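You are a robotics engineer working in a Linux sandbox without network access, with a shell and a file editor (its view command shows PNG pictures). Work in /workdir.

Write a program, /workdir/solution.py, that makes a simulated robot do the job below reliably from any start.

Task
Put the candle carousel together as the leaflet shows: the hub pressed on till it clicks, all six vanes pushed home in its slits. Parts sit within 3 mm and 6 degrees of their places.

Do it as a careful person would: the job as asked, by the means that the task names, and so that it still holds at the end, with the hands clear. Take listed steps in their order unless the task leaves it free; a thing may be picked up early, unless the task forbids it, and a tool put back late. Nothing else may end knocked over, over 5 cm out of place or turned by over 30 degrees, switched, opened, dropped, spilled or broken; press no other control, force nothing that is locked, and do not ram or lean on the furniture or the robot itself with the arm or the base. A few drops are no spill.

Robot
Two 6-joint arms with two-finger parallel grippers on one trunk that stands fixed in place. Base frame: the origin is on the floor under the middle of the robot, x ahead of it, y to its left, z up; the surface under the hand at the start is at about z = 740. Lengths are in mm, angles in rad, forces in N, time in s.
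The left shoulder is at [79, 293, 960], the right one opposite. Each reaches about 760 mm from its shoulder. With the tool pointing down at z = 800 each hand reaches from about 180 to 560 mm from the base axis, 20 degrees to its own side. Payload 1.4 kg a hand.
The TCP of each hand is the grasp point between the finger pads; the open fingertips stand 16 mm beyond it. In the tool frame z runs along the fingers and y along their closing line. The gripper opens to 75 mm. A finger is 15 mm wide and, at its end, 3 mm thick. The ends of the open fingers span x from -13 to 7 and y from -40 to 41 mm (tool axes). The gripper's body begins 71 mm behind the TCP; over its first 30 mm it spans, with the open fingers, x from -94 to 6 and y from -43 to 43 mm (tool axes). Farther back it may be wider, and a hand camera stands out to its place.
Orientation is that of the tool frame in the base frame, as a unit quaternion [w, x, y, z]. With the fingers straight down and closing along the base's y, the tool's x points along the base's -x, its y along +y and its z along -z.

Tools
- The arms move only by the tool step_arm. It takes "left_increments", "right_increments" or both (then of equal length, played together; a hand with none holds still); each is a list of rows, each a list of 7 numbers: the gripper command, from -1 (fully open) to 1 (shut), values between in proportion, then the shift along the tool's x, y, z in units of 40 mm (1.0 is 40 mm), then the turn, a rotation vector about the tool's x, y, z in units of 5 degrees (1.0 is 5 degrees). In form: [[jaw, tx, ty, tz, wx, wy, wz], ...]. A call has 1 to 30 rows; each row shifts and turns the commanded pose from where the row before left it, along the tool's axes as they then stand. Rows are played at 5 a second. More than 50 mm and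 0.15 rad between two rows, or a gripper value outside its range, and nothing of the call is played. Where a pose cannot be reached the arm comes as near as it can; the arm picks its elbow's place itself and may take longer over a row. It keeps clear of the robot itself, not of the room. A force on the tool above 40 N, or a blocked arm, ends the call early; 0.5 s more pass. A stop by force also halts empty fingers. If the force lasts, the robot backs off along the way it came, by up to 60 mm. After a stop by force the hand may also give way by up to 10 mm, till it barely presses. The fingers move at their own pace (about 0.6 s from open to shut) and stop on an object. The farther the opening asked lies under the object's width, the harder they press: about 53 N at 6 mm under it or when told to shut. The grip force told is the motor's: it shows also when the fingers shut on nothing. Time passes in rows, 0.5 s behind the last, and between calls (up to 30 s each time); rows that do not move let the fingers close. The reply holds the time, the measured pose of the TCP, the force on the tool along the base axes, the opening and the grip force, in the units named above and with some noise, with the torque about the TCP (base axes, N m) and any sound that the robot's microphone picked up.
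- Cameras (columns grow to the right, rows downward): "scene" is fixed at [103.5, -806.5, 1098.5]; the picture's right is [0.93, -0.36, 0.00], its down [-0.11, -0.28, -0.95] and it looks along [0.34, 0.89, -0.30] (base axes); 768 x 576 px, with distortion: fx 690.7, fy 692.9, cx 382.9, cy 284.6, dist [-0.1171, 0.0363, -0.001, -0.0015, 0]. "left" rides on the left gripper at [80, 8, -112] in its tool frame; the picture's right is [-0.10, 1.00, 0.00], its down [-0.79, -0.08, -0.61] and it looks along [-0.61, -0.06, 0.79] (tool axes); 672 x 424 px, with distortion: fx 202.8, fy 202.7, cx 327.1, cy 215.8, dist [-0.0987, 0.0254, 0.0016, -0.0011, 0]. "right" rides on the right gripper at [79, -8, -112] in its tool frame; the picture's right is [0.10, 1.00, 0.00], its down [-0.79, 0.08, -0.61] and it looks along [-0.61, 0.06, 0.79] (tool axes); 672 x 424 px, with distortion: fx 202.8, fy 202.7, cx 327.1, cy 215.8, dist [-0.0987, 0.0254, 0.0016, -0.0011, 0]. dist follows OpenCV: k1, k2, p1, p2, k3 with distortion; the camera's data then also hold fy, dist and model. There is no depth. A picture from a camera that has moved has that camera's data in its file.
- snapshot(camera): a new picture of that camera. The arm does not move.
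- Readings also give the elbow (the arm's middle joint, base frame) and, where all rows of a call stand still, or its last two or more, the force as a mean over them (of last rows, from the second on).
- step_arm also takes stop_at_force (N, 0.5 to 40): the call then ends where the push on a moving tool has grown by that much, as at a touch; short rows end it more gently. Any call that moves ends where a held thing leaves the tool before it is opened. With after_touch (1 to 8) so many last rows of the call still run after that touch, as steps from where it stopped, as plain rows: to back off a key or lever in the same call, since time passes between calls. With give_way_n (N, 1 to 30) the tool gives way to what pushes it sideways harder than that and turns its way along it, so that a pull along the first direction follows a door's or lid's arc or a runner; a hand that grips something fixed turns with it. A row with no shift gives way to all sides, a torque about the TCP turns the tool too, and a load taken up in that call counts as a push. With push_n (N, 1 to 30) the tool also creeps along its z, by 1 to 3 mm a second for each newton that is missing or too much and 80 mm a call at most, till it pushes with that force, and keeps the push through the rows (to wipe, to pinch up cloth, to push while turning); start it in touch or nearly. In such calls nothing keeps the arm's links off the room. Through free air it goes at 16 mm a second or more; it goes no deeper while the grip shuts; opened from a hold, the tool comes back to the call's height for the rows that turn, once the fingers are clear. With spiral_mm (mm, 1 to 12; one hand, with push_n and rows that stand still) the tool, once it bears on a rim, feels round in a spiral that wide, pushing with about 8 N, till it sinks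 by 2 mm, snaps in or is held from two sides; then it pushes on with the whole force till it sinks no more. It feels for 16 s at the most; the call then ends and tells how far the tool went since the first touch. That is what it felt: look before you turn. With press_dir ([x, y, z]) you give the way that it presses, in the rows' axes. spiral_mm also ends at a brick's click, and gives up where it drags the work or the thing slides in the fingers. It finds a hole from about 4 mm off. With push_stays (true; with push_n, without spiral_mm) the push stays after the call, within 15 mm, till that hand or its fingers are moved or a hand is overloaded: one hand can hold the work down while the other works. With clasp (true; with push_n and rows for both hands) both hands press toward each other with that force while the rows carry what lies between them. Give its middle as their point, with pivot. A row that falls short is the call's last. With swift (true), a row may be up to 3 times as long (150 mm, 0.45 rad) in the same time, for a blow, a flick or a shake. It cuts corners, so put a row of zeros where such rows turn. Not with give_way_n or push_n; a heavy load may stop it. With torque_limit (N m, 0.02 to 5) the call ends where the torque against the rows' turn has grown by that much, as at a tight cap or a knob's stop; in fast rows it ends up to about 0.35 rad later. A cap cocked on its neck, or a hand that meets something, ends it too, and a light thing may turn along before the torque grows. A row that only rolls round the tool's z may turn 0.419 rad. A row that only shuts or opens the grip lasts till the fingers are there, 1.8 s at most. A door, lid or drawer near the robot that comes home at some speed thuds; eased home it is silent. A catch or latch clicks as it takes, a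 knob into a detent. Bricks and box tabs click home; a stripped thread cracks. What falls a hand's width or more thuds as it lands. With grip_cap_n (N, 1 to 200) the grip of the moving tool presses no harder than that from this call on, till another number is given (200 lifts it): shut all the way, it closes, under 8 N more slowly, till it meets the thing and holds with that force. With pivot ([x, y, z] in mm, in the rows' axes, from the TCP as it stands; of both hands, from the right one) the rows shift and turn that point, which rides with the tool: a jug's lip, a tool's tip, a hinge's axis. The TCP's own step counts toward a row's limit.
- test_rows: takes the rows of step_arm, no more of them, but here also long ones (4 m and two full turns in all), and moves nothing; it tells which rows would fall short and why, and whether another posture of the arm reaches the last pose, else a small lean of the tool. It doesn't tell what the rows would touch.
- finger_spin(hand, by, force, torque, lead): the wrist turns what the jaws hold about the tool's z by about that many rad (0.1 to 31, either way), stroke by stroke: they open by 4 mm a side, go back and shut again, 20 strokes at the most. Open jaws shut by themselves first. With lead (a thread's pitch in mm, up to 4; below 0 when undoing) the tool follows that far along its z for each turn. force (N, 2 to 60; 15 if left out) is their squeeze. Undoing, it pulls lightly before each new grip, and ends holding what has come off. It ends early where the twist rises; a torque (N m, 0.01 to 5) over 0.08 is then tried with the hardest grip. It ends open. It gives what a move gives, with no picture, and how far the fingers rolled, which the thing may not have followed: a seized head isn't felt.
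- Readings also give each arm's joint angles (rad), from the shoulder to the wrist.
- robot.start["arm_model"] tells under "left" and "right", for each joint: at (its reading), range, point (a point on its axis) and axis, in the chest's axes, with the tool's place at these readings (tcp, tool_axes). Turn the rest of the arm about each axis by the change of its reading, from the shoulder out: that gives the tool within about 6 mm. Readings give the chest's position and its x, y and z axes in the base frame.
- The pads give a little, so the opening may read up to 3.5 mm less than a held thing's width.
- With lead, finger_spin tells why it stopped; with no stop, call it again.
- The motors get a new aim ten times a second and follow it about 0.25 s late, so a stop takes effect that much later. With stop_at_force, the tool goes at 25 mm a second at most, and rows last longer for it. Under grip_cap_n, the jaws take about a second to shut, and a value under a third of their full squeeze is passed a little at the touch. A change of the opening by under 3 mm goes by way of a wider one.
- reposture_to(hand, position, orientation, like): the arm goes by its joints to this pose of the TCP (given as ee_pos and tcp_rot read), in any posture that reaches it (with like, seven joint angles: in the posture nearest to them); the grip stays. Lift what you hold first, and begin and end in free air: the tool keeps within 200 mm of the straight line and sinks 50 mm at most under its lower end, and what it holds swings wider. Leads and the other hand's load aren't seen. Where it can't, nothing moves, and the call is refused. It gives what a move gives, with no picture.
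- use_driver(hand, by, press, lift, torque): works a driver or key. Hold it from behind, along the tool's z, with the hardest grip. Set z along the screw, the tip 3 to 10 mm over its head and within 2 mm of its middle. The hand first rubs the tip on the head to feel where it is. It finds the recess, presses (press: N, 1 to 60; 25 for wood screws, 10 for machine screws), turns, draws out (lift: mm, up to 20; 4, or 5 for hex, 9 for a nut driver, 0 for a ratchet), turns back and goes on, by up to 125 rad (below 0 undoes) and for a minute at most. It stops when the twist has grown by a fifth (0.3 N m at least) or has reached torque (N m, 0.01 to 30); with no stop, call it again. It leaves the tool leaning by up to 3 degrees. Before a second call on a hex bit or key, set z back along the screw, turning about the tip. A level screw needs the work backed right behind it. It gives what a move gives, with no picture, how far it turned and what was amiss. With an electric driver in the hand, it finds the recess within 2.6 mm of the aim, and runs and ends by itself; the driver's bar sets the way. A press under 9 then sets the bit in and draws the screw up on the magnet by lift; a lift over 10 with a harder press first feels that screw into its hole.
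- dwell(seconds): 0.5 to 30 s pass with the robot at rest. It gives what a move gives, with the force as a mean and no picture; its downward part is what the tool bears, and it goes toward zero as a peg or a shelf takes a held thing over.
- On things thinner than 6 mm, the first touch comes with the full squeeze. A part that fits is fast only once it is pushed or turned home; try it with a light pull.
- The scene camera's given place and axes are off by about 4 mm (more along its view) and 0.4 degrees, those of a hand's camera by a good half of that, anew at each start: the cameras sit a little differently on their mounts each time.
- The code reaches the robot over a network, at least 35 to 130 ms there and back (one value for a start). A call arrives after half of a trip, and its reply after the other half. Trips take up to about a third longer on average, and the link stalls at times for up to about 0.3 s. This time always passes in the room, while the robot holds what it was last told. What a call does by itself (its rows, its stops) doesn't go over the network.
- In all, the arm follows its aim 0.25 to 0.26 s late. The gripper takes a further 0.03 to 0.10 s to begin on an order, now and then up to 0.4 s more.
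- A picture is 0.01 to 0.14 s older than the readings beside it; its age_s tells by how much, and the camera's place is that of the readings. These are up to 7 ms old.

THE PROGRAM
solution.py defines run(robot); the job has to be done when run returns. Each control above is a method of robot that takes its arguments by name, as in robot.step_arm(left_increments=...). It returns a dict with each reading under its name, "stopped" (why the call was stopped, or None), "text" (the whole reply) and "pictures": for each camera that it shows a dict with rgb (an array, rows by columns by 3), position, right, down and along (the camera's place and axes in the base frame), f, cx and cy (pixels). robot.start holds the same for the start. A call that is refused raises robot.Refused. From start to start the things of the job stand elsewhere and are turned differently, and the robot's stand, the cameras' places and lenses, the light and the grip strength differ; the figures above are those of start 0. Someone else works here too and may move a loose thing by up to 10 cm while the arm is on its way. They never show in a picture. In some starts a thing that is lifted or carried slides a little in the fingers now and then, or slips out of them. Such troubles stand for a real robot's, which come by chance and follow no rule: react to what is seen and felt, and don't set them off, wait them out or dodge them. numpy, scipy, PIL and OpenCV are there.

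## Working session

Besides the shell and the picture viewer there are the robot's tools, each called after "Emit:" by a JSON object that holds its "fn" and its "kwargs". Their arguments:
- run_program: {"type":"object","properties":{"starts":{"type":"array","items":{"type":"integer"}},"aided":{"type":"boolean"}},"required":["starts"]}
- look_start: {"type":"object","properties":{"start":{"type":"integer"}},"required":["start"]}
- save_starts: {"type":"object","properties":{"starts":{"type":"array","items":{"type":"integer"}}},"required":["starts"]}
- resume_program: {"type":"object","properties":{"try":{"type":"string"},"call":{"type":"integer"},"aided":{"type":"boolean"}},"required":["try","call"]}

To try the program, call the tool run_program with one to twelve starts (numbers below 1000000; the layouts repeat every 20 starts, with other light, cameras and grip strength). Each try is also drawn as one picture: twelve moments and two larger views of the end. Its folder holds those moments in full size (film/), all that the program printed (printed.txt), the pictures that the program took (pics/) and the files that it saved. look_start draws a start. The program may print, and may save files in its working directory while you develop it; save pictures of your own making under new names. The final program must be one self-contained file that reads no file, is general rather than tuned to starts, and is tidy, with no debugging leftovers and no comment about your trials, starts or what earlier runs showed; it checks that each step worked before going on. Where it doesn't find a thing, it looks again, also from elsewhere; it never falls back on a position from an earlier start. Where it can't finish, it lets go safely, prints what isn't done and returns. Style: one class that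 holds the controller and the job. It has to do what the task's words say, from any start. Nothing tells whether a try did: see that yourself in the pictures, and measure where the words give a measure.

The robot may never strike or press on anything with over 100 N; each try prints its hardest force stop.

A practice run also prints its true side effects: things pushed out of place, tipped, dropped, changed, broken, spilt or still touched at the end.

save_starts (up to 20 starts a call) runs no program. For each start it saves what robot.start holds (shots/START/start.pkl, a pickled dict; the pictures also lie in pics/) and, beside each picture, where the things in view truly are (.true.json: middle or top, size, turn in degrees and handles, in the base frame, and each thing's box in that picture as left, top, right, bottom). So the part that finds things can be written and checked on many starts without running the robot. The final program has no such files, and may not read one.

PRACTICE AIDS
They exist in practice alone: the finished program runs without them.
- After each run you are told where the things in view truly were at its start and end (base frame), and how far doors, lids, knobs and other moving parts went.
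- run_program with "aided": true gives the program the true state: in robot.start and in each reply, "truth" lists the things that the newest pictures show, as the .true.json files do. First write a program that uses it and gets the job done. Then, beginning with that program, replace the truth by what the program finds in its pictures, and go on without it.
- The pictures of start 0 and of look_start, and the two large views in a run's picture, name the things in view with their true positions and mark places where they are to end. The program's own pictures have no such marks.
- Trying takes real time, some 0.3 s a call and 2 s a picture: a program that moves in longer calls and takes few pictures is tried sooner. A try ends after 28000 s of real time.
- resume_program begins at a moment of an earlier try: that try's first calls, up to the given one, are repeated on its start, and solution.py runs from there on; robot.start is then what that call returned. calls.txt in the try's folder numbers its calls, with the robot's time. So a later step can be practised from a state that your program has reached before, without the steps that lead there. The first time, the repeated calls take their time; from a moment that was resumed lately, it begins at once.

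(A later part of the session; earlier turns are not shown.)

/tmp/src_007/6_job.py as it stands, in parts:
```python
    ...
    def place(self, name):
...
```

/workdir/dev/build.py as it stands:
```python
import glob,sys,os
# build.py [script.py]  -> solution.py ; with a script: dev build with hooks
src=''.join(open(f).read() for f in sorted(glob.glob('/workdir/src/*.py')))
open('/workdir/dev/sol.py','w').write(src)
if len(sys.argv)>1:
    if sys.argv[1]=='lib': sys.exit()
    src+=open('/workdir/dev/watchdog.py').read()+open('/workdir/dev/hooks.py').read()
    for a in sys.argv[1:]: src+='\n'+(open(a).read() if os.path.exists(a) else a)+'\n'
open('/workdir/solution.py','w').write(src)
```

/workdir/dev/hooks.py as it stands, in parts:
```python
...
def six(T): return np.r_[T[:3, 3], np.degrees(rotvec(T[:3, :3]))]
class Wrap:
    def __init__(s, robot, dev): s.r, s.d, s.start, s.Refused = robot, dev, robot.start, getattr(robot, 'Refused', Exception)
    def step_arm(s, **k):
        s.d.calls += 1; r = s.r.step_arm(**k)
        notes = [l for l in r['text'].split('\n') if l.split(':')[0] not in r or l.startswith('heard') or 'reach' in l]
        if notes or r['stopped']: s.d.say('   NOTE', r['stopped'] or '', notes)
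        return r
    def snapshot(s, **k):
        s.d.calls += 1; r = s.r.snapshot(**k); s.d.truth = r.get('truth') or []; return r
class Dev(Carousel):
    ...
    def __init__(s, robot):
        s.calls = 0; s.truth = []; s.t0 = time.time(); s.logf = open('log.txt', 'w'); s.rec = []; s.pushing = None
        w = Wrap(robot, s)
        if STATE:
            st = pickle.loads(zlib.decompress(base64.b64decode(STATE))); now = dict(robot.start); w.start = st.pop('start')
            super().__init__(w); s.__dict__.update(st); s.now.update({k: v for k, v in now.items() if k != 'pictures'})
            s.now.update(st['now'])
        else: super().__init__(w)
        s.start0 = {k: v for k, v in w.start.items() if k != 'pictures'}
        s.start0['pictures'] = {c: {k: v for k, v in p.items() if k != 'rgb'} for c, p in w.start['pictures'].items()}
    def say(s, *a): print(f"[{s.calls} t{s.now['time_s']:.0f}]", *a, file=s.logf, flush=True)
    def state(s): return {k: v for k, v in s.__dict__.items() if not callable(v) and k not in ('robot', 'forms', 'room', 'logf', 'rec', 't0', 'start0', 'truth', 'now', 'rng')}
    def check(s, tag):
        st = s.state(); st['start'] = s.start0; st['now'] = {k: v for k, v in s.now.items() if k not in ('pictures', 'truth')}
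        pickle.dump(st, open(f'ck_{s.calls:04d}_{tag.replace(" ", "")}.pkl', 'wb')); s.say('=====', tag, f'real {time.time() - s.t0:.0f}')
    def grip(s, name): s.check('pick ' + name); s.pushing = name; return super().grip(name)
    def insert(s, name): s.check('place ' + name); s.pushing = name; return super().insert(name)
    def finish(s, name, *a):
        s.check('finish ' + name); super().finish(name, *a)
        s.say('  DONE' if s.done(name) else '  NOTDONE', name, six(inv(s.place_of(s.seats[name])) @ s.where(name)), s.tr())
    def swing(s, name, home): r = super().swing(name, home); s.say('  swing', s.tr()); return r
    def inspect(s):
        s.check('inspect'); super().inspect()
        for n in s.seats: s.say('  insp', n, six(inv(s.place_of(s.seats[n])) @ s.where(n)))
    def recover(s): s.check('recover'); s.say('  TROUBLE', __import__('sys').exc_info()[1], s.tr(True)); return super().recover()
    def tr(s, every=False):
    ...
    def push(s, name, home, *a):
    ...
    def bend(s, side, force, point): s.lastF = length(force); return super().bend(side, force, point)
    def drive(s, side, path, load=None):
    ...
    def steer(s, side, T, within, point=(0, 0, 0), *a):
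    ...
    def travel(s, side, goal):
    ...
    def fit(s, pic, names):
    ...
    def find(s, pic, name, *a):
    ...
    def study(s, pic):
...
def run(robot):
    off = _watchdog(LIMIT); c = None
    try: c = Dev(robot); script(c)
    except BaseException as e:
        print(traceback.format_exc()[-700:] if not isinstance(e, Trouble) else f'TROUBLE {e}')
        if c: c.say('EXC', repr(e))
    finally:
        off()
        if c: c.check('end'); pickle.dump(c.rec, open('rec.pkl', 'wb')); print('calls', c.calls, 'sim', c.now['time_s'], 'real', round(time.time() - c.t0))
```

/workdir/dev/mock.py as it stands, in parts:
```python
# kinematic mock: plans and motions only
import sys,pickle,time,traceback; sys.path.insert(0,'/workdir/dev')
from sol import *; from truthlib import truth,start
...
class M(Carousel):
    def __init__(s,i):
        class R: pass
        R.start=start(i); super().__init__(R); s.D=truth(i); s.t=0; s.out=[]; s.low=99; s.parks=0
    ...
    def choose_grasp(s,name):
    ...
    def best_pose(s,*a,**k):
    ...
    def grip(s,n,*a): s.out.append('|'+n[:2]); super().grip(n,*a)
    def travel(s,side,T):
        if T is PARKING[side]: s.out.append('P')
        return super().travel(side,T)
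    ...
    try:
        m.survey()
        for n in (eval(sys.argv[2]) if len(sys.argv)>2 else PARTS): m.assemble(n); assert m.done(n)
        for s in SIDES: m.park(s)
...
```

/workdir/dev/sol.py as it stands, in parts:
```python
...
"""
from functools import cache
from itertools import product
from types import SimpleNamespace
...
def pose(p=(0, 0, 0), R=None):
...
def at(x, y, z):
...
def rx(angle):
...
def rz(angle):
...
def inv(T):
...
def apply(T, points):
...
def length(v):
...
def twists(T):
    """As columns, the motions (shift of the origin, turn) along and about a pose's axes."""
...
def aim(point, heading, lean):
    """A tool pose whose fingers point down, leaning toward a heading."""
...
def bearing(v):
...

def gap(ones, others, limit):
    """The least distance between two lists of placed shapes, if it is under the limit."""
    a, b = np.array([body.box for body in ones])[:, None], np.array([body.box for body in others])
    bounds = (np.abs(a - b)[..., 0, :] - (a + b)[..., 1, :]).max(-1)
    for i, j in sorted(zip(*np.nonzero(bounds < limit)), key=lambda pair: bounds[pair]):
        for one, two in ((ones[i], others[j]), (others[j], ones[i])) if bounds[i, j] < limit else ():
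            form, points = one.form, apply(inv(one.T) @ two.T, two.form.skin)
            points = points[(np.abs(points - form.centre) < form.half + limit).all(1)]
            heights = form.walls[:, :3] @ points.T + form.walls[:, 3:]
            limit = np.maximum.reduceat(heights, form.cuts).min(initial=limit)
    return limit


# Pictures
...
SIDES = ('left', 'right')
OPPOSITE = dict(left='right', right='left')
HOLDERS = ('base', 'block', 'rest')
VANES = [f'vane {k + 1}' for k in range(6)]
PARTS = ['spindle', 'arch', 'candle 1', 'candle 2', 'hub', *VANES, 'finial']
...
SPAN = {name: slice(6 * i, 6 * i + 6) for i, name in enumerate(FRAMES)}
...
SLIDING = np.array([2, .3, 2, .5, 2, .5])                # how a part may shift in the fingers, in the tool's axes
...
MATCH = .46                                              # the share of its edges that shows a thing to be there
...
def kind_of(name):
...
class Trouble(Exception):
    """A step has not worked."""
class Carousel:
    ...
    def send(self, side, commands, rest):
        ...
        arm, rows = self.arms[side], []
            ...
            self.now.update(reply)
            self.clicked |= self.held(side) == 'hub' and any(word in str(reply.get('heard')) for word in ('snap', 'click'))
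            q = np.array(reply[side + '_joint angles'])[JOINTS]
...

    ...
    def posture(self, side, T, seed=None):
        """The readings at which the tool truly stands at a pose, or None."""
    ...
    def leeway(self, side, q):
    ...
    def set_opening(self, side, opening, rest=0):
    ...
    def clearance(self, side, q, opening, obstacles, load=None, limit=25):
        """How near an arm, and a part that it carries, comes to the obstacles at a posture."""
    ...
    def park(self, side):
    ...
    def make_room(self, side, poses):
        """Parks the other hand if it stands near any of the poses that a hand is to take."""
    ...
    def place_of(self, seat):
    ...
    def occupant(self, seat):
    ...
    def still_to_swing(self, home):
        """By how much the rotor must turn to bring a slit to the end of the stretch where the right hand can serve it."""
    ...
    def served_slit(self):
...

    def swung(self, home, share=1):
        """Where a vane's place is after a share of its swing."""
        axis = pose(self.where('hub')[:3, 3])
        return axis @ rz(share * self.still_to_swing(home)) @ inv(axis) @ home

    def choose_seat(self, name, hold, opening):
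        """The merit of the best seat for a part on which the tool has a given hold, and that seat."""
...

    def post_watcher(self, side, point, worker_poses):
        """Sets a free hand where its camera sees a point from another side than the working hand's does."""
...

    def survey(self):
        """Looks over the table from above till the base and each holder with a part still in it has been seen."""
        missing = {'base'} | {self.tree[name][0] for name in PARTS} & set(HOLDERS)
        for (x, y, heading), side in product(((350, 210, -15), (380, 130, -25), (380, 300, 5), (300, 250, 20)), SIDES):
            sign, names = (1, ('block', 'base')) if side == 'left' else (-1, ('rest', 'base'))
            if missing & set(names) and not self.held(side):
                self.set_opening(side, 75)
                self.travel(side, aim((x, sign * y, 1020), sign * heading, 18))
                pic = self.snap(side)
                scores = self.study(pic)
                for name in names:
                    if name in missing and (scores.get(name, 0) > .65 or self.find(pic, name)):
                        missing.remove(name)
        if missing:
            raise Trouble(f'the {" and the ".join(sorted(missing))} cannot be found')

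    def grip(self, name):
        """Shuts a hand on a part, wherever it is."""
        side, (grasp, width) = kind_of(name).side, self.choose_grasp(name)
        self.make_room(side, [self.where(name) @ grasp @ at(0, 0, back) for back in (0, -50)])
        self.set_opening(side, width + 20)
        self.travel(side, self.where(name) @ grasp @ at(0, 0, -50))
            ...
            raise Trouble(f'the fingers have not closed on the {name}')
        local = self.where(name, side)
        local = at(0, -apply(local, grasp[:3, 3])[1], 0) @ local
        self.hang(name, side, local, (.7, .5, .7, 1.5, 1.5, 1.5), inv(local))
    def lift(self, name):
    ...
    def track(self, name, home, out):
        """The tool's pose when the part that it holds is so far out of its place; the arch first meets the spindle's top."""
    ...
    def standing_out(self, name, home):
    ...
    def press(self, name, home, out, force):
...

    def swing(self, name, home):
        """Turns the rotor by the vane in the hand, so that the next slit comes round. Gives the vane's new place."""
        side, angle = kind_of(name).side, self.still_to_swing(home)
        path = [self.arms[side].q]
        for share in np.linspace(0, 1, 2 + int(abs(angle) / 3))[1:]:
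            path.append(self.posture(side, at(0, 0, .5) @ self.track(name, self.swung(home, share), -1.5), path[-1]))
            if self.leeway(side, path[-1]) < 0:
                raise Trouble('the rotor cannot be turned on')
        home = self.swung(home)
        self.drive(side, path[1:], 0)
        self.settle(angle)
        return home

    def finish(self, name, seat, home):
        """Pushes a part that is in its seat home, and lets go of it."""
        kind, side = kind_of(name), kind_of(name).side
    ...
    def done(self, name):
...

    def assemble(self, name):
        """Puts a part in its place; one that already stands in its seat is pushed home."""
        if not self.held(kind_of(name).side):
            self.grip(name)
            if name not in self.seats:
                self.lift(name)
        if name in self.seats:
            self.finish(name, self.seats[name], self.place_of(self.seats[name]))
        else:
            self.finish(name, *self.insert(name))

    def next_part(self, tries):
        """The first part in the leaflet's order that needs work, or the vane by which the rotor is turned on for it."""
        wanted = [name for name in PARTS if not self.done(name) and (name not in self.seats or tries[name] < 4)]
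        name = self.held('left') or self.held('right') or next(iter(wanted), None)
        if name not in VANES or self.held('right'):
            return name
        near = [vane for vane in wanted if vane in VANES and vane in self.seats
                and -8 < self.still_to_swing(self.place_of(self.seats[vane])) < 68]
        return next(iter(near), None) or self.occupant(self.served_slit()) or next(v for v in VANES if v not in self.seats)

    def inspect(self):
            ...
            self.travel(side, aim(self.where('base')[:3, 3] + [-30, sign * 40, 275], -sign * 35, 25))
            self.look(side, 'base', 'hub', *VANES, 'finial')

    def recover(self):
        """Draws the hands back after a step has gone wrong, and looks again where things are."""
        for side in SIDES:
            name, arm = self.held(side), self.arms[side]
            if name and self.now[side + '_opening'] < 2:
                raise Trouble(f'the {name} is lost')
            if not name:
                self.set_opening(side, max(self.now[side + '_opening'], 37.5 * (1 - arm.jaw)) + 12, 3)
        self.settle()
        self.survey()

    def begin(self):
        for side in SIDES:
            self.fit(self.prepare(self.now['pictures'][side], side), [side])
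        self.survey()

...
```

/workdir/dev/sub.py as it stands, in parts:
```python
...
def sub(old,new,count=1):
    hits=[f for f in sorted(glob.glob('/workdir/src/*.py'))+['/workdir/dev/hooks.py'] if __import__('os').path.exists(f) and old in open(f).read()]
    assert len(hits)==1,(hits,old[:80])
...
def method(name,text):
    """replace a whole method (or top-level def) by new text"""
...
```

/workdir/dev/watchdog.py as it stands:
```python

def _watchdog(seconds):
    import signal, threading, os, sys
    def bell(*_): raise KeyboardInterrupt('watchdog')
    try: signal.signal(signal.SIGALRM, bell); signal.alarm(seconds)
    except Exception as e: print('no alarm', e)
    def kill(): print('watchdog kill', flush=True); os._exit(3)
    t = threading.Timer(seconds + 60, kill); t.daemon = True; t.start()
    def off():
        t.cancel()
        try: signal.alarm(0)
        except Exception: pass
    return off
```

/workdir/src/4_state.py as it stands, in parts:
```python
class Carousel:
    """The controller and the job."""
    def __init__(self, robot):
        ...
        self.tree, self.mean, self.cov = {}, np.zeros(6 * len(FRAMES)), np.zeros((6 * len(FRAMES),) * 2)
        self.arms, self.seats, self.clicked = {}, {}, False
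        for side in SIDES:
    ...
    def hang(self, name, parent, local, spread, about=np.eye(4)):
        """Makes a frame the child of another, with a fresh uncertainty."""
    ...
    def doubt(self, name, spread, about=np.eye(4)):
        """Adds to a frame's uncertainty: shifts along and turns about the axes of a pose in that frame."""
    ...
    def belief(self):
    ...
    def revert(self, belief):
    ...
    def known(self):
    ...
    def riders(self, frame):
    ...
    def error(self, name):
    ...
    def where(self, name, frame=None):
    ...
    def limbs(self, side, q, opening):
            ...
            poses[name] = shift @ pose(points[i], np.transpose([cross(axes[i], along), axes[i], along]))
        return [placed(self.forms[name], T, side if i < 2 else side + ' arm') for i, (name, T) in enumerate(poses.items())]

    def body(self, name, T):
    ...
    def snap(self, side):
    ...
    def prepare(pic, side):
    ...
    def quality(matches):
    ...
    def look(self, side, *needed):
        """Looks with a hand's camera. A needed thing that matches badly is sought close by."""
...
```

View /workdir/v/leaf.png

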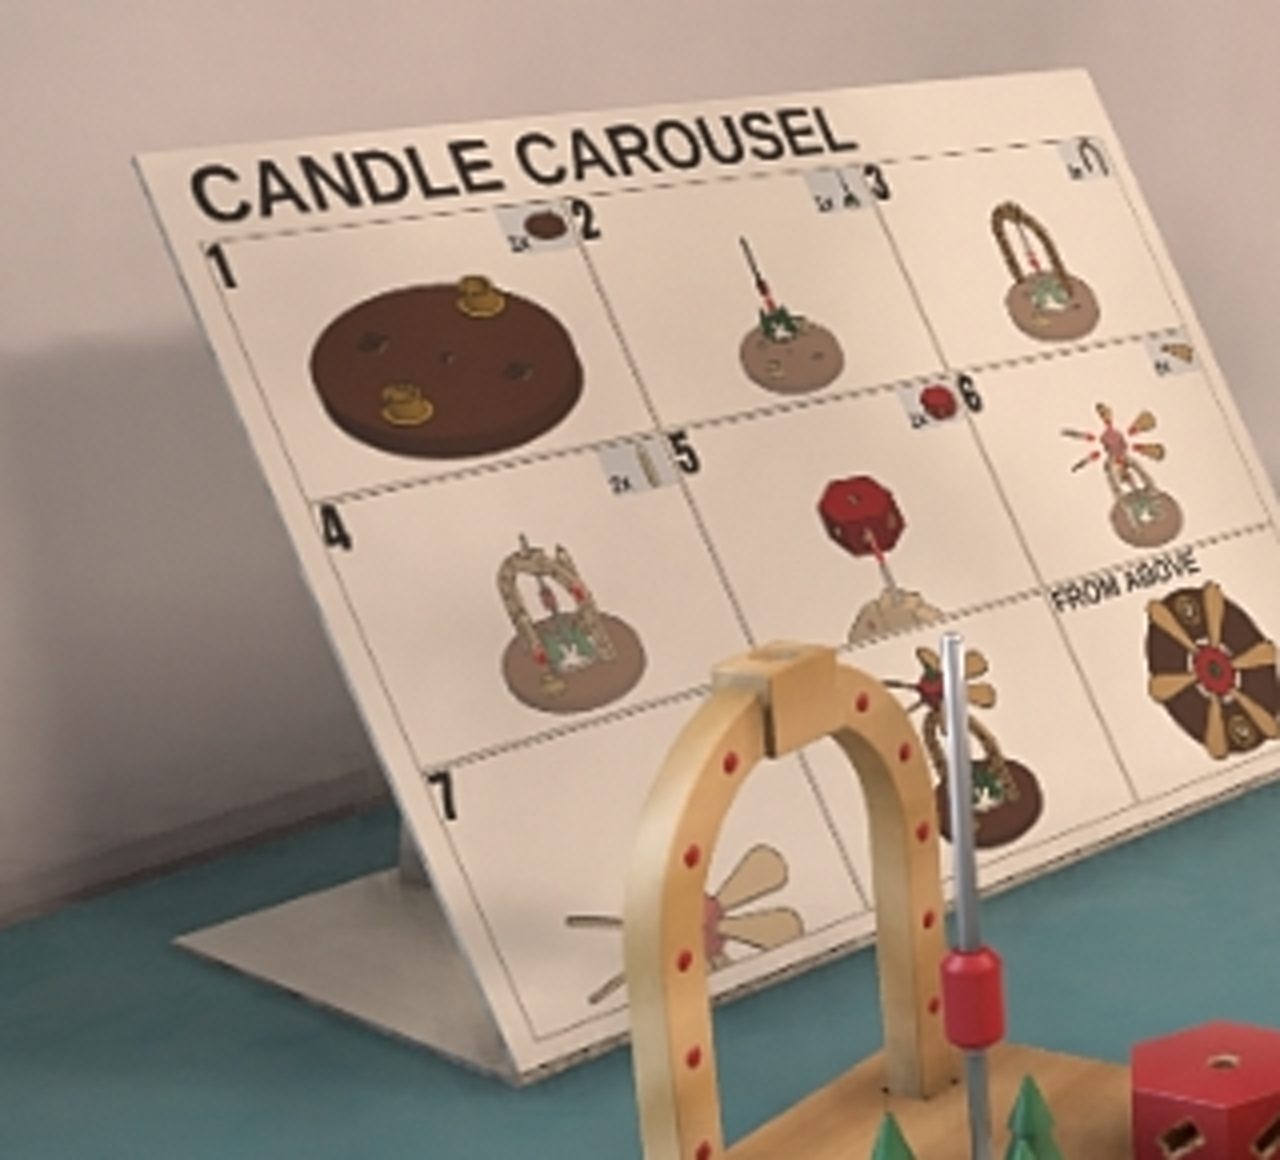

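```bash
cd /workdir; cp -r src /tmp/src_015; cat > /tmp/e1.py <<'E'
import sys; sys.path.insert(0,'/workdir/dev')
from sub import sub, method
# berth between the arms
method('placed','''
def placed(form, T, frame, berth=0):
    """A shape at a pose, with the middle and half size of the upright box round it and the berth to give it."""
    return SimpleNamespace(form=form, T=T, frame=frame, berth=berth,
                           box=(apply(T, form.centre), np.abs(T[:3, :3]) @ form.half))
''')
method('gap','''
def gap(ones, others, limit):
    """The least distance between two lists of placed shapes, less the others' berth, if it is under the limit."""
    a, b = np.array([body.box for body in ones])[:, None], np.array([body.box for body in others])
    bounds = (np.abs(a - b)[..., 0, :] - (a + b)[..., 1, :]).max(-1) - [body.berth for body in others]
    for i, j in sorted(zip(*np.nonzero(bounds < limit)), key=lambda pair: bounds[pair]):
        for one, two in ((ones[i], others[j]), (others[j], ones[i])) if bounds[i, j] < limit else ():
            form, points, berth = one.form, apply(inv(one.T) @ two.T, two.form.skin), others[j].berth
            points = points[(np.abs(points - form.centre) < form.half + limit + berth).all(1)]
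            heights = form.walls[:, :3] @ points.T + form.walls[:, 3:] - berth
            limit = np.maximum.reduceat(heights, form.cuts).min(initial=limit)
    return limit
''')
sub("""        return [placed(self.forms[name], T, side if i < 2 else side + ' arm') for i, (name, T) in enumerate(poses.items())]""",
"""        return [placed(self.forms[name], T, side if i < 2 else side + ' arm', 10)
                for i, (name, T) in enumerate(poses.items())]""")
method('loosen','''
    def rock(self, scale):
        """The arch and the rotor in it lean together, most easily across the arch, and the rotor turns freely."""
        effect = np.zeros((len(self.mean), 2))
        for name in ('spindle', 'arch'):
            effect[SPAN[name]] = twists(self.where('base', name) @ at(0, 0, 10))[:, 3:5] * np.radians([1.2, .7])
        self.cov += scale ** 2 * effect @ effect.T
        self.doubt('spindle', scale * np.array([.1, .1, .3, .3, .3, 3]))
        self.doubt('arch', scale * np.array([.2, .2, .7, .3, .3, .2]))

    def loosen(self, name, scale=1):
        """Allows for the ways in which a thing can have moved unseen."""
        parent = self.tree[name][0]
        if parent in SIDES:
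            self.doubt(name, scale * SLIDING, self.where(parent, name))
        elif parent is None:
            self.doubt(name, scale * np.array([4, 4, 0, 0, 0, 3]))
        elif self.arched() and parent in ('base', 'spindle') and name in ('spindle', 'arch', 'hub'):
            self.rock(scale)
        else:
            self.doubt(name, scale * np.array([1.3, 1.3, 1.3, 2, 2, 2]))
''')
method('settle','''
    def arched(self):
        return self.tree['arch'][0] == self.tree['spindle'][0] == 'base'

    def settle(self, spin=0):
        """The loose arch and the rotor in it fall back nearly upright when nothing pushes them."""
        if self.arched():
            heading = bearing(self.where('spindle', 'base')[:3, 0]) + spin
            self.hang('spindle', 'base', pose(self.seats['spindle'][1][:3, 3]) @ rz(heading), (.2, .2, 0, 0, 0, 0))
            self.hang('arch', *self.seats['arch'], (.2, .2, 0, 0, 0, .2))
            self.rock(1)
''')
sub("""        self.arms, self.seats, self.clicked = {}, {}, False""",
    """        self.arms, self.seats, self.origins, self.done, self.clicked = {}, {}, {}, dict.fromkeys(PARTS, False), False""")
sub("""            self.clicked |= self.held(side) == 'hub' and any(word in str(reply.get('heard')) for word in ('snap', 'click'))""",
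    """            self.clicked |= self.arched() and any(word in str(reply.get('heard')) for word in ('snap', 'click'))""")
s=open('/workdir/src/4_state.py').read()
s+='''
    def find_heading(self, pic):
        """Searches a picture for the way in which the rotor has turned."""
        before, best = self.belief(), (0, self.belief())
        for spin in range(0, 360, 20):
            self.revert(before)
            self.settle(spin)
            self.doubt('spindle', (0, 0, 0, 0, 0, 7))
            merit = self.quality(self.fit(pic, self.riders('spindle'))) + .03 * np.cos(np.radians(spin))
            best = max(best, (merit, self.belief()), key=lambda b: b[0])
        self.revert(best[1])

'''
open('/workdir/src/4_state.py','w').write(s)
method('swung','''
    def swung(self, home, share=1):
        """Where a vane's place is after a share of its swing."""
        axis = pose(self.where('base')[:3, 3])
        return axis @ rz(share * self.still_to_swing(home)) @ inv(axis) @ home
''')
sub('''    def post_watcher(self''','''    def at_tip(self, name, stance, out):
        """The tool's pose when the side of its shut fingers is so far off the place of a vane's tip."""
        home, (sign, slant, lean) = self.place_of(self.seats[name]) @ kind_of(name).droop, stance
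        T = aim(apply(home, [0, 0, 83 + out]), bearing(home[:3, 2]) + 90 * sign + slant, lean)
        return T @ rx(-10 * sign) @ at(4, -4.7 * sign, -6)

    def choose_stances(self, pair):
        """For two opposite vanes, the hand for each and how it stands at the tip."""
        best = -np.inf, None
        for sides in (SIDES, SIDES[::-1]):
            limbs, total, plan = [], 0, []
            for side, name in zip(sides, pair):
                options = [(abs(stance[1]) / 40, [self.at_tip(name, stance, out) for out in (18, -6)], stance)
                           for stance in product((-1, 1), (-20, 0, 20), (10, 25, 40, 55))]
                obstacles = self.obstacles(side, OPPOSITE[side], OPPOSITE[side] + ' arm', name) + limbs
                merit, stance = self.best_pose(side, options, 0, obstacles)
                total, plan = total + merit, plan + [(side, name, stance)]
                limbs = self.limbs(side, self.posture(side, self.at_tip(name, stance, 0)), 0) if stance else []
            best = max(best, (total, plan), key=lambda b: b[0])
        if best[1] is None:
            raise Trouble('the vanes cannot be reached')
        return best[1]

    def post_watcher(self''')
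method('survey','''
    def survey(self):
        """Looks over the table from above till the base and each holder that a free hand takes from has been seen."""
        wanted = {'base'} | {self.tree[name][0] for name in PARTS}
        views = {side: wanted & {holder, 'base'} for side, holder in zip(SIDES, HOLDERS[1:]) if not self.held(side)}
        missing = set().union(*views.values())
        for (x, y, heading), side in product(((350, 210, -15), (380, 130, -25), (380, 300, 5), (300, 250, 20)), views):
            sign = 1 if side == 'left' else -1
            if missing & views[side]:
                self.set_opening(side, 75)
                self.travel(side, aim((x, sign * y, 1020), sign * heading, 18))
                pic = self.snap(side)
                scores = self.study(pic)
                for name in sorted(missing & views[side]):
                    if scores.get(name, 0) > .65 or self.find(pic, name):
                        missing.remove(name)
                if 'hub' in self.seats and min(scores.get(name, 1) for name in self.riders('spindle')) < MATCH + .1:
                    self.find_heading(pic)
        if missing:
            raise Trouble(f'the {" and the ".join(sorted(missing))} cannot be found')
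''')
sub("""        local = self.where(name, side)
        local = at(0, -apply""","""        self.origins[name], local = (self.tree[name][0], self.tree[name][1] @ self.error(name)), self.where(name, side)
        local = at(0, -apply""")
method('insert','''
    def enter(self, name, seat, shift):
        """Sets the held part a little way into a seat, under the eyes of both hands. Tells whether it went in."""
        kind, side = kind_of(name), kind_of(name).side
        self.steer(side, self.track(name, self.place_of(seat), kind.entry + 6), 1.5)
        self.look(side, seat[0], name)
        self.look(OPPOSITE[side], seat[0], name)
        home, entered = self.place_of(seat) @ at(*shift, 0), False
        self.steer(side, self.track(name, home, kind.entry + 2), .5, apply(self.where(name, side), kind.first), home[:3, 2])
        try:
            self.push(name, home, kind.depth - 8)
            if self.arched() and seat[0] != 'base':
                self.rock(1.5 if name in VANES else .5)
            self.loosen(name, .5)
            self.look(side, name)
            self.look(OPPOSITE[side], seat[0], name)
            entered = self.standing_out(name, self.place_of(seat)) < kind.depth - (2.2 if name in VANES else 4.5)
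        finally:
            entered |= name == 'hub' and self.clicked
            if not entered:
                self.press(name, home, kind.entry + 8, 0)
                self.settle()
                self.loosen(name)
        return entered

    def insert(self, name):
        """Brings the held part to a seat and tries it there, a little aside if it catches on the rim. Gives the seat."""
        kind, side = kind_of(name), kind_of(name).side
        seat = self.choose_seat(name, self.where(side, name), self.now[side + '_opening'] + 12)[1]
        if seat is None:
            raise Trouble(f'the {name} cannot be brought to its place')
        home = self.place_of(seat)
        poses = [self.track(name, home, out) for out in (kind.entry + 22, 0)]
        if name in VANES:
            poses += [self.track(name, self.swung(home, share), 0) for share in (.5, 1)]
        self.make_room(side, poses)
        self.travel(side, poses[0])
        self.loosen(name)
        self.look(side, seat[0], name)
        self.post_watcher(OPPOSITE[side], apply(self.place_of(seat), kind.first + [0, 0, kind.entry + 3]), poses)
        self.look(OPPOSITE[side], seat[0], name)
        for shift in ((0, 0), (0, 0), (1.2, 0), (-1.2, 0), (0, 1.2), (0, -1.2)):
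            if self.enter(name, seat, shift):
                return seat
        raise Trouble(f'the {name} does not go in')
''')
method('swing','''
    def swing(self, name, home):
        """Turns the rotor by the vane in the hand, so that the next slit comes round."""
        side = kind_of(name).side
        path = [self.arms[side].q]
        for share in np.linspace(0, 1, 2 + int(abs(self.still_to_swing(home)) / 3))[1:]:
            path.append(self.posture(side, at(0, 0, .5) @ self.track(name, self.swung(home, share), -2.5), path[-1]))
            if self.leeway(side, path[-1]) < 0:
                raise Trouble('the rotor cannot be turned on')
        self.drive(side, path[1:], 0)

    def release(self, side):
        self.set_opening(side, self.now[side + '_opening'] + 14, 3)
        self.glide(side, self.where(side) @ at(0, 0, -40), 6)
''')
method('finish','''
    def finish(self, name, seat):
        """Pushes a part that is in its seat home, and lets go of it."""
        kind, side = kind_of(name), kind_of(name).side
        self.settle()
        home = self.place_of(seat)
        try:
            self.push(name, home, -3.5 if name in ('hub', *VANES) else -.5)
            if name in VANES and set(VANES) - {name, *self.seats}:
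                self.swing(name, home)
        finally:
            part = self.where(name)
            if name != 'arch' and name not in VANES:
                seat = seat[0], seat[1] @ rz(bearing((inv(home) @ part)[:3, 0]))
            self.seats[name] = seat
            self.hang(name, seat[0], seat[1] @ kind.droop, (.3, .3, 1.5, 1.5, 1.5, 2))
            self.settle(bearing(part[:3, 2]) - bearing(home[:3, 2]) if name in VANES else 0)
            self.release(side)
        self.look(side, seat[0], name)
        self.look(OPPOSITE[side], name)
        if name not in VANES:
            self.check(name)

    def squeeze(self, name):
        """Pushes a vane and the opposite one home between the fingertips of both hands, as the rotor gives way to one."""
        pair = name, self.occupant(('hub', rz(180) @ self.seats[name][1]))
        plan = self.choose_stances(pair)
        for side, vane, stance in plan:
            self.set_opening(side, 0)
            self.travel(side, self.at_tip(vane, stance, 18))
            self.look(side, 'hub', vane)
        for side, vane, stance in plan:
            self.steer(side, self.at_tip(vane, stance, 5 + self.standing_out(vane, self.place_of(self.seats[vane]))), 1.5)
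            self.look(side, 'hub', vane)
        for out, force in ((0, 0), (-2, 0), (-2, 2), (0, 0), (18, 0)):
            for side, vane, stance in plan:
                T, home = self.at_tip(vane, stance, out), self.place_of(self.seats[vane])
                self.glide(side, T, 3, self.bend(side, -force * home[:3, 2], T[:3, 3]))
        self.settle()
        for vane in pair:
            self.doubt(vane, (.2, .2, 2, 1, 1, 1))
        for side, vane, _ in plan:
            self.look(side, 'hub', vane)
        for vane in pair:
            self.check(vane)
''')
method('done','''
    def check(self, name):
        """Notes whether a part, as last seen, sits in its place."""
        miss = inv(self.place_of(self.seats[name])) @ self.where(name)
        self.done[name] = (length(miss[:2, 3]) < 2 and miss[2, 3] < (1 if name in VANES else 1.5)
                           and miss[2, 2] > np.cos(np.radians(8)) and (name != 'hub' or self.clicked))
''')
method('assemble','''
    def assemble(self, name):
        """Puts a part in its place; one that already stands in its seat is pushed home."""
        if name in VANES and set(VANES) <= set(self.seats):
            return self.squeeze(name)
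        if not self.held(kind_of(name).side):
            self.grip(name)
            if name not in self.seats:
                self.lift(name)
        self.finish(name, self.seats.get(name) or self.insert(name))
''')
method('next_part','''
    def next_part(self, tries):
        """The first part in the leaflet's order that needs work, or the vane by which the rotor is turned on for it."""
        wanted = (name for name in PARTS if not self.done[name] and tries[name, True] < 3 or name not in self.seats)
        held, name = self.held('left') or self.held('right'), next(wanted, None)
        loose = [vane for vane in VANES if vane not in self.seats]
        if loose and name in VANES and not held:
            return self.occupant(self.served_slit()) or loose[0]
        return held or name
''')
sub("""            self.look(side, 'base', 'hub', *VANES, 'finial')
""","""            self.look(side, 'base', 'hub', *VANES, 'finial')
        for name in PARTS:
            self.check(name)
""")
method('recover','''
    def recover(self):
        """Draws the hands back after a step has gone wrong, and looks again where things are."""
        for side in SIDES:
            name, arm = self.held(side), self.arms[side]
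            if name and self.now[side + '_opening'] < 2:
                self.hang(name, 'astray', np.eye(4), np.zeros(6))
            elif not name and arm.jaw > -1 and self.now[side + '_opening'] > 2:
                self.set_opening(side, max(self.now[side + '_opening'], 37.5 * (1 - arm.jaw)) + 12, 3)
        self.settle()
        for side in SIDES:
            if self.held(side):
                self.park(side)
        self.survey()
''')
method('begin','')
method('work','''
    def put_back(self, name):
        """Sets a held part down where it was taken from."""
        side = kind_of(name).side
        T = self.place_of(self.origins[name]) @ self.where(side, name)
        self.travel(side, at(0, 0, 30) @ T)
        self.look(side)
        self.steer(side, at(0, 0, 18) @ self.place_of(self.origins[name]) @ self.where(side, name), .7)
        self.glide(side, self.place_of(self.origins[name]) @ self.where(side, name), 3, load=0)
        self.hang(name, *self.origins[name], (1, 1, 1, 2, 2, 2))
        self.release(side)

    def leave(self):
        """Lets go of what is still held, takes the hands away and tells what is not done."""
        for side in SIDES:
            try:
                if self.held(side):
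                    self.put_back(self.held(side))
                self.park(side)
            except (Trouble, self.robot.Refused) as trouble:
                print(f'Leaving: {trouble}.')
        left = [name for name in PARTS if not self.done[name]]
        print(f'Not done: {", ".join(left)}.' if left else 'The carousel is together.')

    def work(self):
        """Takes the steps one by one; after one that fails it looks round and goes on from what it sees."""
        for side in SIDES:
            self.fit(self.prepare(self.now['pictures'][side], side), [side])
        tries, troubles, shaken, inspected = Counter(), 0, True, False
        for _ in range(45):
            try:
                if shaken:
                    self.recover()
                name, shaken = self.next_part(tries), False
                tries[name, name in self.seats] += 1
                if tries[name, False] > 6 or inspected and not name:
                    break
                inspected = not name
                self.assemble(name) if name else self.inspect()
            except (Trouble, self.robot.Refused) as trouble:
                print(f'Looking again: {trouble}.')
                troubles, shaken, inspected = troubles + 1, True, False
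                if troubles > 12:
                    break
        self.leave()


def run(robot):
    Carousel(robot).work()
''')
sub("from functools import cache\n","from collections import Counter\nfrom functools import cache\n")
sub("""        side, (grasp, width) = kind_of(name).side, self.choose_grasp(name)
""","""        if name not in self.known():
            raise Trouble(f'the {name} is lost')
        side, (grasp, width) = kind_of(name).side, self.choose_grasp(name)
""")
# hooks
sub("""s.say('  DONE' if s.done(name) else""","""s.say('  DONE' if s.done[name] else""")
sub("""    def check(s, tag):""","""    def mark(s, tag):""")
h=open('/workdir/dev/hooks.py').read().replace('s.check(','s.mark(').replace('c.check(','c.mark(')
h=h.replace("""    def inspect(s):""","""    def squeeze(s, name):
        s.mark('squeeze ' + name); s.pushing = name; s.say('  before', s.vanes()); s.sq = True
        try: super().squeeze(name)
        finally: s.sq = False
        s.say('  after', s.vanes(), [f'{n[-1]}:{s.standing_out(n, s.place_of(s.seats[n])):.1f}' for n in VANES])
    def glide(s, side, *a, **k):
        super().glide(side, *a, **k)
        if getattr(s, 'sq', 0): s.say('   sq', side[0], s.vanes())
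    def vanes(s):
        t = s.now.get('truth') or []; H = [x for x in t if x['name'].endswith('hub')]
        return ' '.join(f"hub{x['centre']}" for x in H) + ' ' + ' '.join(f"{x['yaw']:.0f}:r{length(np.subtract(x['centre'], H[0]['centre'])[:2]):.1f}/{np.ptp(x['foot_top_z']):.0f}" for x in sorted(t, key=lambda x: x['yaw']) if H and x['name'].endswith('vane'))
    def inspect(s):""")
h=h.replace("s.say('  TROUBLE', __import__('sys').exc_info()[1], s.tr(True))","s.say('  RECOVER', s.tr(True))")
h=h.replace("class Wrap:","""_init = Trouble.__init__
def _told(self, *a):
    _init(self, *a)
    if DEV: DEV[0].say('  TROUBLE', *a)
Trouble.__init__ = _told; DEV = []
class Wrap:""").replace("        w = Wrap(robot, s)\n","        w = Wrap(robot, s); DEV.append(s)\n")
open('/workdir/dev/hooks.py','w').write(h)
m=open('/workdir/dev/mock.py').read().replace("for n in (eval(sys.argv[2]) if len(sys.argv)>2 else PARTS): m.assemble(n); assert m.done(n)","m.work()").replace("        m.survey()\n","").replace("class R: pass","class R: Refused=KeyError")
m=m.replace("    def travel(s,side,T):","    def choose_stances(s,pair):\n        r=super().choose_stances(pair); s.out.append('|sq'+str([(a[0],c) for a,b,c in r]).replace(' ','')); return r\n    def travel(s,side,T):")
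open('/workdir/dev/mock.py','w').write(m)
E
python3 /tmp/e1.py && python3 dev/build.py lib && export OMP_NUM_THREADS=1 && (timeout 500 python3 dev/mock.py '[0,13]' > v/o1.txt 2>&1 & timeout 500 python3 dev/mock.py '[5,18]' > v/o2.txt 2>&1; wait); cat v/o1.txt v/o2.txt
```

```text
Looking again: the right hand has no free way.
Looking again: the right hand has no free way.
Looking again: the right hand has no free way.
Looking again: the left hand has no free way.
Looking again: the left hand has no free way.
Looking again: the left hand has no free way.
Looking again: the left hand has no free way.
Looking again: the left hand has no free way.
Looking again: the left hand has no free way.
Looking again: the left hand has no free way.
Looking again: the left hand has no free way.
Looking again: the left hand has no free way.
Looking again: the right hand has no free way.
Not done: vane 1, vane 2, vane 3, vane 4, vane 5, vane 6, finial.
0 104s sim498 |sp w230@-108^13 l-36/20m1.0 |ar w195@-166^20 l-96/30m0.6 |ca P w239@-114^12 l-41/45m1.0 |ca w195@-137^39 l-111/55m0.8 |hu P w314@-118^19 l-51/15m1.0 |va P w239@110^45 r9/35m0.9 |va P w239@75^35 r-17/35m0.9 |va w239@75^35 r-17/35m0.9 |va w239@75^35 r-17/35m0.9 |va w239@75^35 r-17/35m0.9 |va w239@75^35 r-17/35m0.9 |sq[('r',(-1,0,10)),('l',(-1,0,55))] P |sq[('r',(-1,0,10)),('l',(-1,0,55))] P |sq[('r',(-1,0,10)),('l',(-1,0,55))] P |sq[('l',(-1,0,10)),('r',(1,0,25))] P |sq[('l',(-1,0,10)),('r',(1,0,25))] |sq[('l',(-1,0,10)),('r',(1,0,25))] |sq[('l',(-1,0,55)),('r',(1,0,10))] |sq[('l',(-1,0,55)),('r',(1,0,10))] |sq[('l',(-1,0,55)),('r',(1,0,10))] |sq[('l',(-1,0,55)),('r',(-1,0,10))] |sq[('l',(-1,0,55)),('r',(-1,0,10))] |sq[('l',(-1,0,55)),('r',(-1,0,10))] |sq[('r',(1,0,25)),('l',(-1,0,10))] P
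Looking again: the right hand has no free way.
Looking again: the right hand has no free way.
Looking again: the right hand has no free way.
Looking again: the left hand has no free way.
Looking again: the left hand has no free way.
Looking again: the left hand has no free way.
Looking again: the left hand has no free way.
Looking again: the left hand has no free way.
Looking again: the left hand has no free way.
Looking again: the left hand has no free way.
Looking again: the left hand has no free way.
Looking again: the left hand has no free way.
Looking again: the right hand has no free way.
Not done: vane 1, vane 2, vane 3, vane 4, vane 5, vane 6, finial.
13 100s sim501 |sp w235@-103^16 l-32/20m1.0 |ar P w239@-69^12 l13/68m0.6 |ca w239@-114^12 l-42/55m1.0 |ca w239@-69^12 l-107/45m0.6 |hu w314@-103^19 l-32/15m1.0 |va P w239@150^35 r45/36m0.9 |va P w239@75^35 r-19/35m0.9 |va w239@105^35 r-2/36m0.9 |va P w239@75^35 r-19/35m0.9 |va w239@75^35 r-19/35m0.9 |va w239@75^35 r-19/35m0.9 |sq[('r',(-1,0,10)),('l',(-1,0,55))] P |sq[('r',(-1,0,10)),('l',(-1,0,55))] P |sq[('r',(-1,0,10)),('l',(-1,0,55))] P |sq[('l',(-1,0,10)),('r',(1,0,25))] P |sq[('l',(-1,0,10)),('r',(1,0,25))] |sq[('l',(-1,0,10)),('r',(1,0,25))] |sq[('l',(-1,0,10)),('r',(1,0,10))] |sq[('l',(-1,0,10)),('r',(1,0,10))] |sq[('l',(-1,0,10)),('r',(1,0,10))] |sq[('l',(-1,0,55)),('r',(-1,0,10))] |sq[('l',(-1,0,55)),('r',(-1,0,10))] |sq[('l',(-1,0,55)),('r',(-1,0,10))] |sq[('r',(1,0,25)),('l',(-1,0,10))] P
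Looking again: the right hand has no free way.
Looking again: the right hand has no free way.
Looking again: the right hand has no free way.
Looking again: the left hand has no free way.
Looking again: the left hand has no free way.
Looking again: the left hand has no free way.
Looking again: the left hand has no free way.
Looking again: the left hand has no free way.
Looking again: the left hand has no free way.
Looking again: the left hand has no free way.
Looking again: the left hand has no free way.
Looking again: the left hand has no free way.
Looking again: the right hand has no free way.
Not done: vane 1, vane 2, vane 3, vane 4, vane 5, vane 6, finial.
5 110s sim523 |sp w234@-118^17 l-39/20m1.0 |ar P w238@-54^12 l51/30m0.7 |ca w230@-93^13 l-44/45m1.0 |ca P w583@-127^36 l51/35m0.4 |hu w238@-159^12 l-39/10m1.0 |va P w238@125^45 r21/35m0.9 |va P w238@80^45 r-12/35m0.9 |va w238@135^35 r17/45m0.9 |va P w238@80^45 r-12/35m0.9 |va w238@80^45 r-12/35m0.9 |va w238@120^35 r5/36m0.9 |sq[('r',(-1,0,10)),('l',(-1,0,40))] P |sq[('r',(-1,0,10)),('l',(-1,0,40))] P |sq[('r',(-1,0,10)),('l',(-1,0,40))] P |sq[('l',(-1,0,10)),('r',(1,0,25))] P |sq[('l',(-1,0,10)),('r',(1,0,25))] |sq[('l',(-1,0,10)),('r',(1,0,25))] |sq[('l',(-1,0,10)),('r',(1,0,10))] |sq[('l',(-1,0,10)),('r',(1,0,10))] |sq[('l',(-1,0,10)),('r',(1,0,10))] |sq[('l',(-1,0,40)),('r',(-1,0,10))] |sq[('l',(-1,0,40)),('r',(-1,0,10))] |sq[('l',(-1,0,40)),('r',(-1,0,10))] |sq[('r',(1,0,25)),('l',(-1,0,10))] P
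Looking again: the right hand has no free way.
Looking again: the right hand has no free way.
Looking again: the right hand has no free way.
Looking again: the left hand has no free way.
Looking again: the left hand has no free way.
Looking again: the left hand has no free way.
Looking again: the left hand has no free way.
Looking again: the left hand has no free way.
Looking again: the left hand has no free way.
Looking again: the left hand has no free way.
Looking again: the left hand has no free way.
Looking again: the left hand has no free way.
Looking again: the right hand has no free way.
Not done: vane 1, vane 2, vane 3, vane 4, vane 5, vane 6, finial.
18 101s sim481 |sp w235@-118^17 l-37/20m1.0 |ar P w194@-78^9 l-7/68m0.3 |ca w239@-114^12 l-32/45m1.0 |ca w239@-125^45 l-97/45m0.4 |hu w314@-104^19 l-37/20m1.0 |va P w238@126^45 r23/35m0.8 |va P w238@81^24 r-19/35m0.9 |va w238@81^24 r-19/35m0.9 |va w238@81^24 r-19/35m0.9 |va w238@81^24 r-19/35m0.9 |va w238@81^24 r-19/35m0.9 |sq[('r',(-1,0,10)),('l',(-1,20,55))] P P |sq[('r',(-1,0,10)),('l',(-1,20,55))] P |sq[('r',(-1,0,10)),('l',(-1,20,55))] P |sq[('l',(-1,0,10)),('r',(1,0,40))] |sq[('l',(-1,0,10)),('r',(1,0,40))] |sq[('l',(-1,0,10)),('r',(1,0,40))] |sq[('l',(-1,0,25)),('r',(1,0,10))] |sq[('l',(-1,0,25)),('r',(1,0,10))] |sq[('l',(-1,0,25)),('r',(1,0,10))] |sq[('l',(-1,20,55)),('r',(-1,0,10))] |sq[('l',(-1,20,55)),('r',(-1,0,10))] |sq[('l',(-1,20,55)),('r',(-1,0,10))] |sq[('r',(1,0,40)),('l',(-1,0,10))] P
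```

```bash
cd /workdir; cat > /tmp/e2.py <<'E'
import sys; sys.path.insert(0,'/workdir/dev')
from sub import sub, method
sub("""            self.set_opening(side, 0)
            self.travel(side, self.at_tip""","""            self.set_opening(side, 0, 2)
            self.travel(side, self.at_tip""")
sub("""            for aside, ahead in ((0, 85), (0, 120), (0, 200), (-120, 30), (120, 30), (-130, 80), (130, 80)):""",
"""            for aside, ahead in [(0, 85), (0, 120), (0, 160), (0, 200), *product((-125, 125), (30, 80, 140))]:""")
sub("""> .08 and self.clearance(side, q, 75, obstacles, limit=26) > 25:""","""> .08 and self.clearance(side, q, 75, obstacles, limit=24) > 23:""")
E
python3 /tmp/e2.py && python3 dev/build.py lib && export OMP_NUM_THREADS=1 && (timeout 560 python3 dev/mock.py '[0,13,1,2]' > v/o1.txt 2>&1 & timeout 560 python3 dev/mock.py '[5,18,3,4]' > v/o2.txt 2>&1; wait); cat v/o1.txt v/o2.txt
```

```text
The carousel is together.
0 114s sim620 |sp w235@-118^17 l-36/20m1.0 |ar P w198@179^38 l-96/30m0.6 |ca P w236@-115^12 l-41/45m1.0 |ca w236@-55^12 l-111/55m0.8 |hu w280@-103^29 l-51/15m1.0 |va P w236@111^45 r9/35m0.9 |va P w236@76^35 r-17/35m0.9 |va w236@76^35 r-17/35m0.9 |va w236@76^35 r-17/35m0.9 |va w236@76^35 r-17/35m0.9 |va w236@76^35 r-17/35m0.9 |sq[('r',(-1,0,10)),('l',(-1,0,55))] |sq[('l',(-1,0,10)),('r',(1,0,25))] P |sq[('l',(-1,0,55)),('r',(1,0,10))] |fi P w275@-103^18 l-32/15m-0.6 P P P
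The carousel is together.
13 119s sim612 |sp w235@-103^16 l-32/20m1.0 |ar P w198@-62^8 l13/68m0.6 |ca w198@-107^8 l-42/55m1.0 |ca w287@-178^28 l-107/45m0.6 |hu P w275@-103^18 l-32/15m1.0 |va P w198@59^19 r45/36m0.9 |va w236@76^35 r-19/35m0.9 |va w236@106^35 r-2/36m0.9 |va P w236@76^35 r-19/35m0.9 |va w236@76^35 r-19/35m0.9 |va w236@76^35 r-19/35m0.9 |sq[('r',(-1,0,10)),('l',(-1,0,55))] |sq[('l',(-1,0,10)),('r',(1,0,25))] P |sq[('l',(-1,0,10)),('r',(1,0,10))] |fi P w280@-116^15 l-34/25m-0.6 P P P
The carousel is together.
1 110s sim608 |sp w235@-103^17 l-33/20m1.0 |ar P w198@-174^29 l-108/30m0.5 |ca P w274@-118^18 l-38/45m1.0 |ca w198@-144^29 l-103/55m0.1 |hu P w274@-103^18 l-33/20m1.0 |va P w287@-179^15 r44/36m0.9 |va P w236@85^12 r-21/35m0.9 |va w236@85^12 r-21/35m0.9 |va w236@85^12 r-21/35m0.9 |va w236@85^12 r-21/35m0.9 |va w236@85^12 r-21/35m0.9 |sq[('r',(-1,0,10)),('l',(-1,20,55))] |sq[('l',(-1,0,10)),('r',(1,0,25))] P |sq[('l',(-1,0,25)),('r',(1,0,10))] |fi P w280@-116^16 l-36/25m-0.6 P P P
The carousel is together.
2 110s sim600 |sp w234@-118^17 l-34/20m1.0 |ar P w197@-75^19 l11/68m0.9 |ca w236@-115^12 l-39/55m1.0 |ca w274@-178^18 l-104/55m0.8 |hu P w280@-104^29 l-49/15m1.0 |va P w235@111^46 r11/35m0.9 |va P w235@76^36 r-15/35m0.9 |va w235@76^36 r-15/35m0.9 |va w235@76^36 r-15/35m0.9 |va w235@76^36 r-15/35m0.9 |va w235@76^36 r-15/35m0.9 |sq[('r',(-1,0,10)),('l',(-1,0,55))] |sq[('l',(-1,0,10)),('r',(1,0,25))] P |sq[('l',(-1,0,10)),('r',(1,0,10))] |fi P w274@-103^18 l-30/15m-0.5 P P P
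The carousel is together.
5 113s sim636 |sp w227@-107^13 l-39/20m1.0 |ar P w236@-55^12 l51/30m0.7 |ca w280@-119^29 l-44/45m1.0 |ca P w287@-61^15 l51/35m0.4 |hu w274@-103^18 l-39/10m1.0 |va P w235@111^46 r21/35m0.9 |va P w235@81^46 r-12/35m0.9 |va w235@136^36 r17/45m0.9 |va P w235@81^46 r-12/35m0.9 |va w235@81^46 r-12/35m0.9 |va w235@96^46 r5/36m0.9 |sq[('r',(-1,0,10)),('l',(-1,0,40))] |sq[('l',(-1,0,10)),('r',(1,0,25))] P |sq[('l',(-1,0,10)),('r',(1,0,10))] |fi P w280@-101^16 l-27/15m-0.5 P P P
The carousel is together.
18 115s sim596 |sp w235@-118^17 l-37/20m1.0 |ar P w197@-90^19 l-7/68m0.3 |ca w236@-115^12 l-32/45m1.0 |ca w197@-136^38 l-97/45m0.4 |hu P w274@-103^18 l-37/20m1.0 |va P w235@127^46 r23/35m0.8 |va P w235@85^12 r-19/35m0.9 |va w235@85^12 r-19/35m0.9 |va w235@85^12 r-19/35m0.9 |va w235@85^12 r-19/35m0.9 |va w235@85^12 r-19/35m0.9 |sq[('r',(-1,0,10)),('l',(-1,20,55))] |sq[('l',(-1,0,10)),('r',(1,0,40))] P |sq[('l',(-1,0,25)),('r',(1,0,10))] |fi P w280@-116^16 l-34/25m-0.6 P P P
The carousel is together.
3 113s sim604 |sp w235@-118^17 l-36/20m1.0 |ar P w236@-175^12 l-81/35m0.9 |ca P w236@-115^12 l-31/45m1.0 |ca w287@-178^28 l-101/55m0.9 |hu P w274@-103^18 l-36/15m1.0 |va P w197@60^19 r24/35m0.8 |va w235@76^36 r-18/35m0.9 |va w235@76^36 r-18/35m0.9 |va w235@76^36 r-18/35m0.9 |va w235@76^36 r-18/35m0.9 |va w235@76^36 r-18/35m0.9 |sq[('r',(-1,0,10)),('l',(-1,0,55))] |sq[('l',(-1,0,10)),('r',(1,0,25))] P |sq[('l',(-1,0,10)),('r',(1,0,10))] |fi P w280@-116^16 l-33/25m-0.6 P P P
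The carousel is together.
4 107s sim613 |sp w235@-103^17 l-30/20m1.0 |ar P w198@-165^19 l-90/30m0.6 |ca P w274@-118^18 l-35/45m1.0 |ca w198@-121^38 l-105/55m0.8 |hu P w274@-118^18 l-45/15m1.0 |va P w236@111^45 r15/35m0.9 |va P w236@76^36 r-15/35m0.9 |va w236@76^36 r-15/35m0.9 |va w236@76^36 r-15/35m0.9 |va w236@76^36 r-15/35m0.9 |va w236@76^36 r-15/35m0.9 |sq[('r',(-1,0,10)),('l',(-1,0,55))] |sq[('l',(-1,0,10)),('r',(1,0,40))] P |sq[('l',(-1,0,10)),('r',(1,0,10))] |fi P w274@-103^18 l-30/15m-0.5 P P P
```

```bash
cd /workdir
cat > /tmp/full.py <<'E'
LIMIT = 5400
def script(c): c.work()
E
python3 dev/build.py /tmp/full.py && python3 -c "import ast;ast.parse(open('solution.py').read())" && python3 -m pyflakes dev/sol.py 2>&1 | head; cp -r src /tmp/src_016
```

```text
python3.13: No module named pyflakes
```

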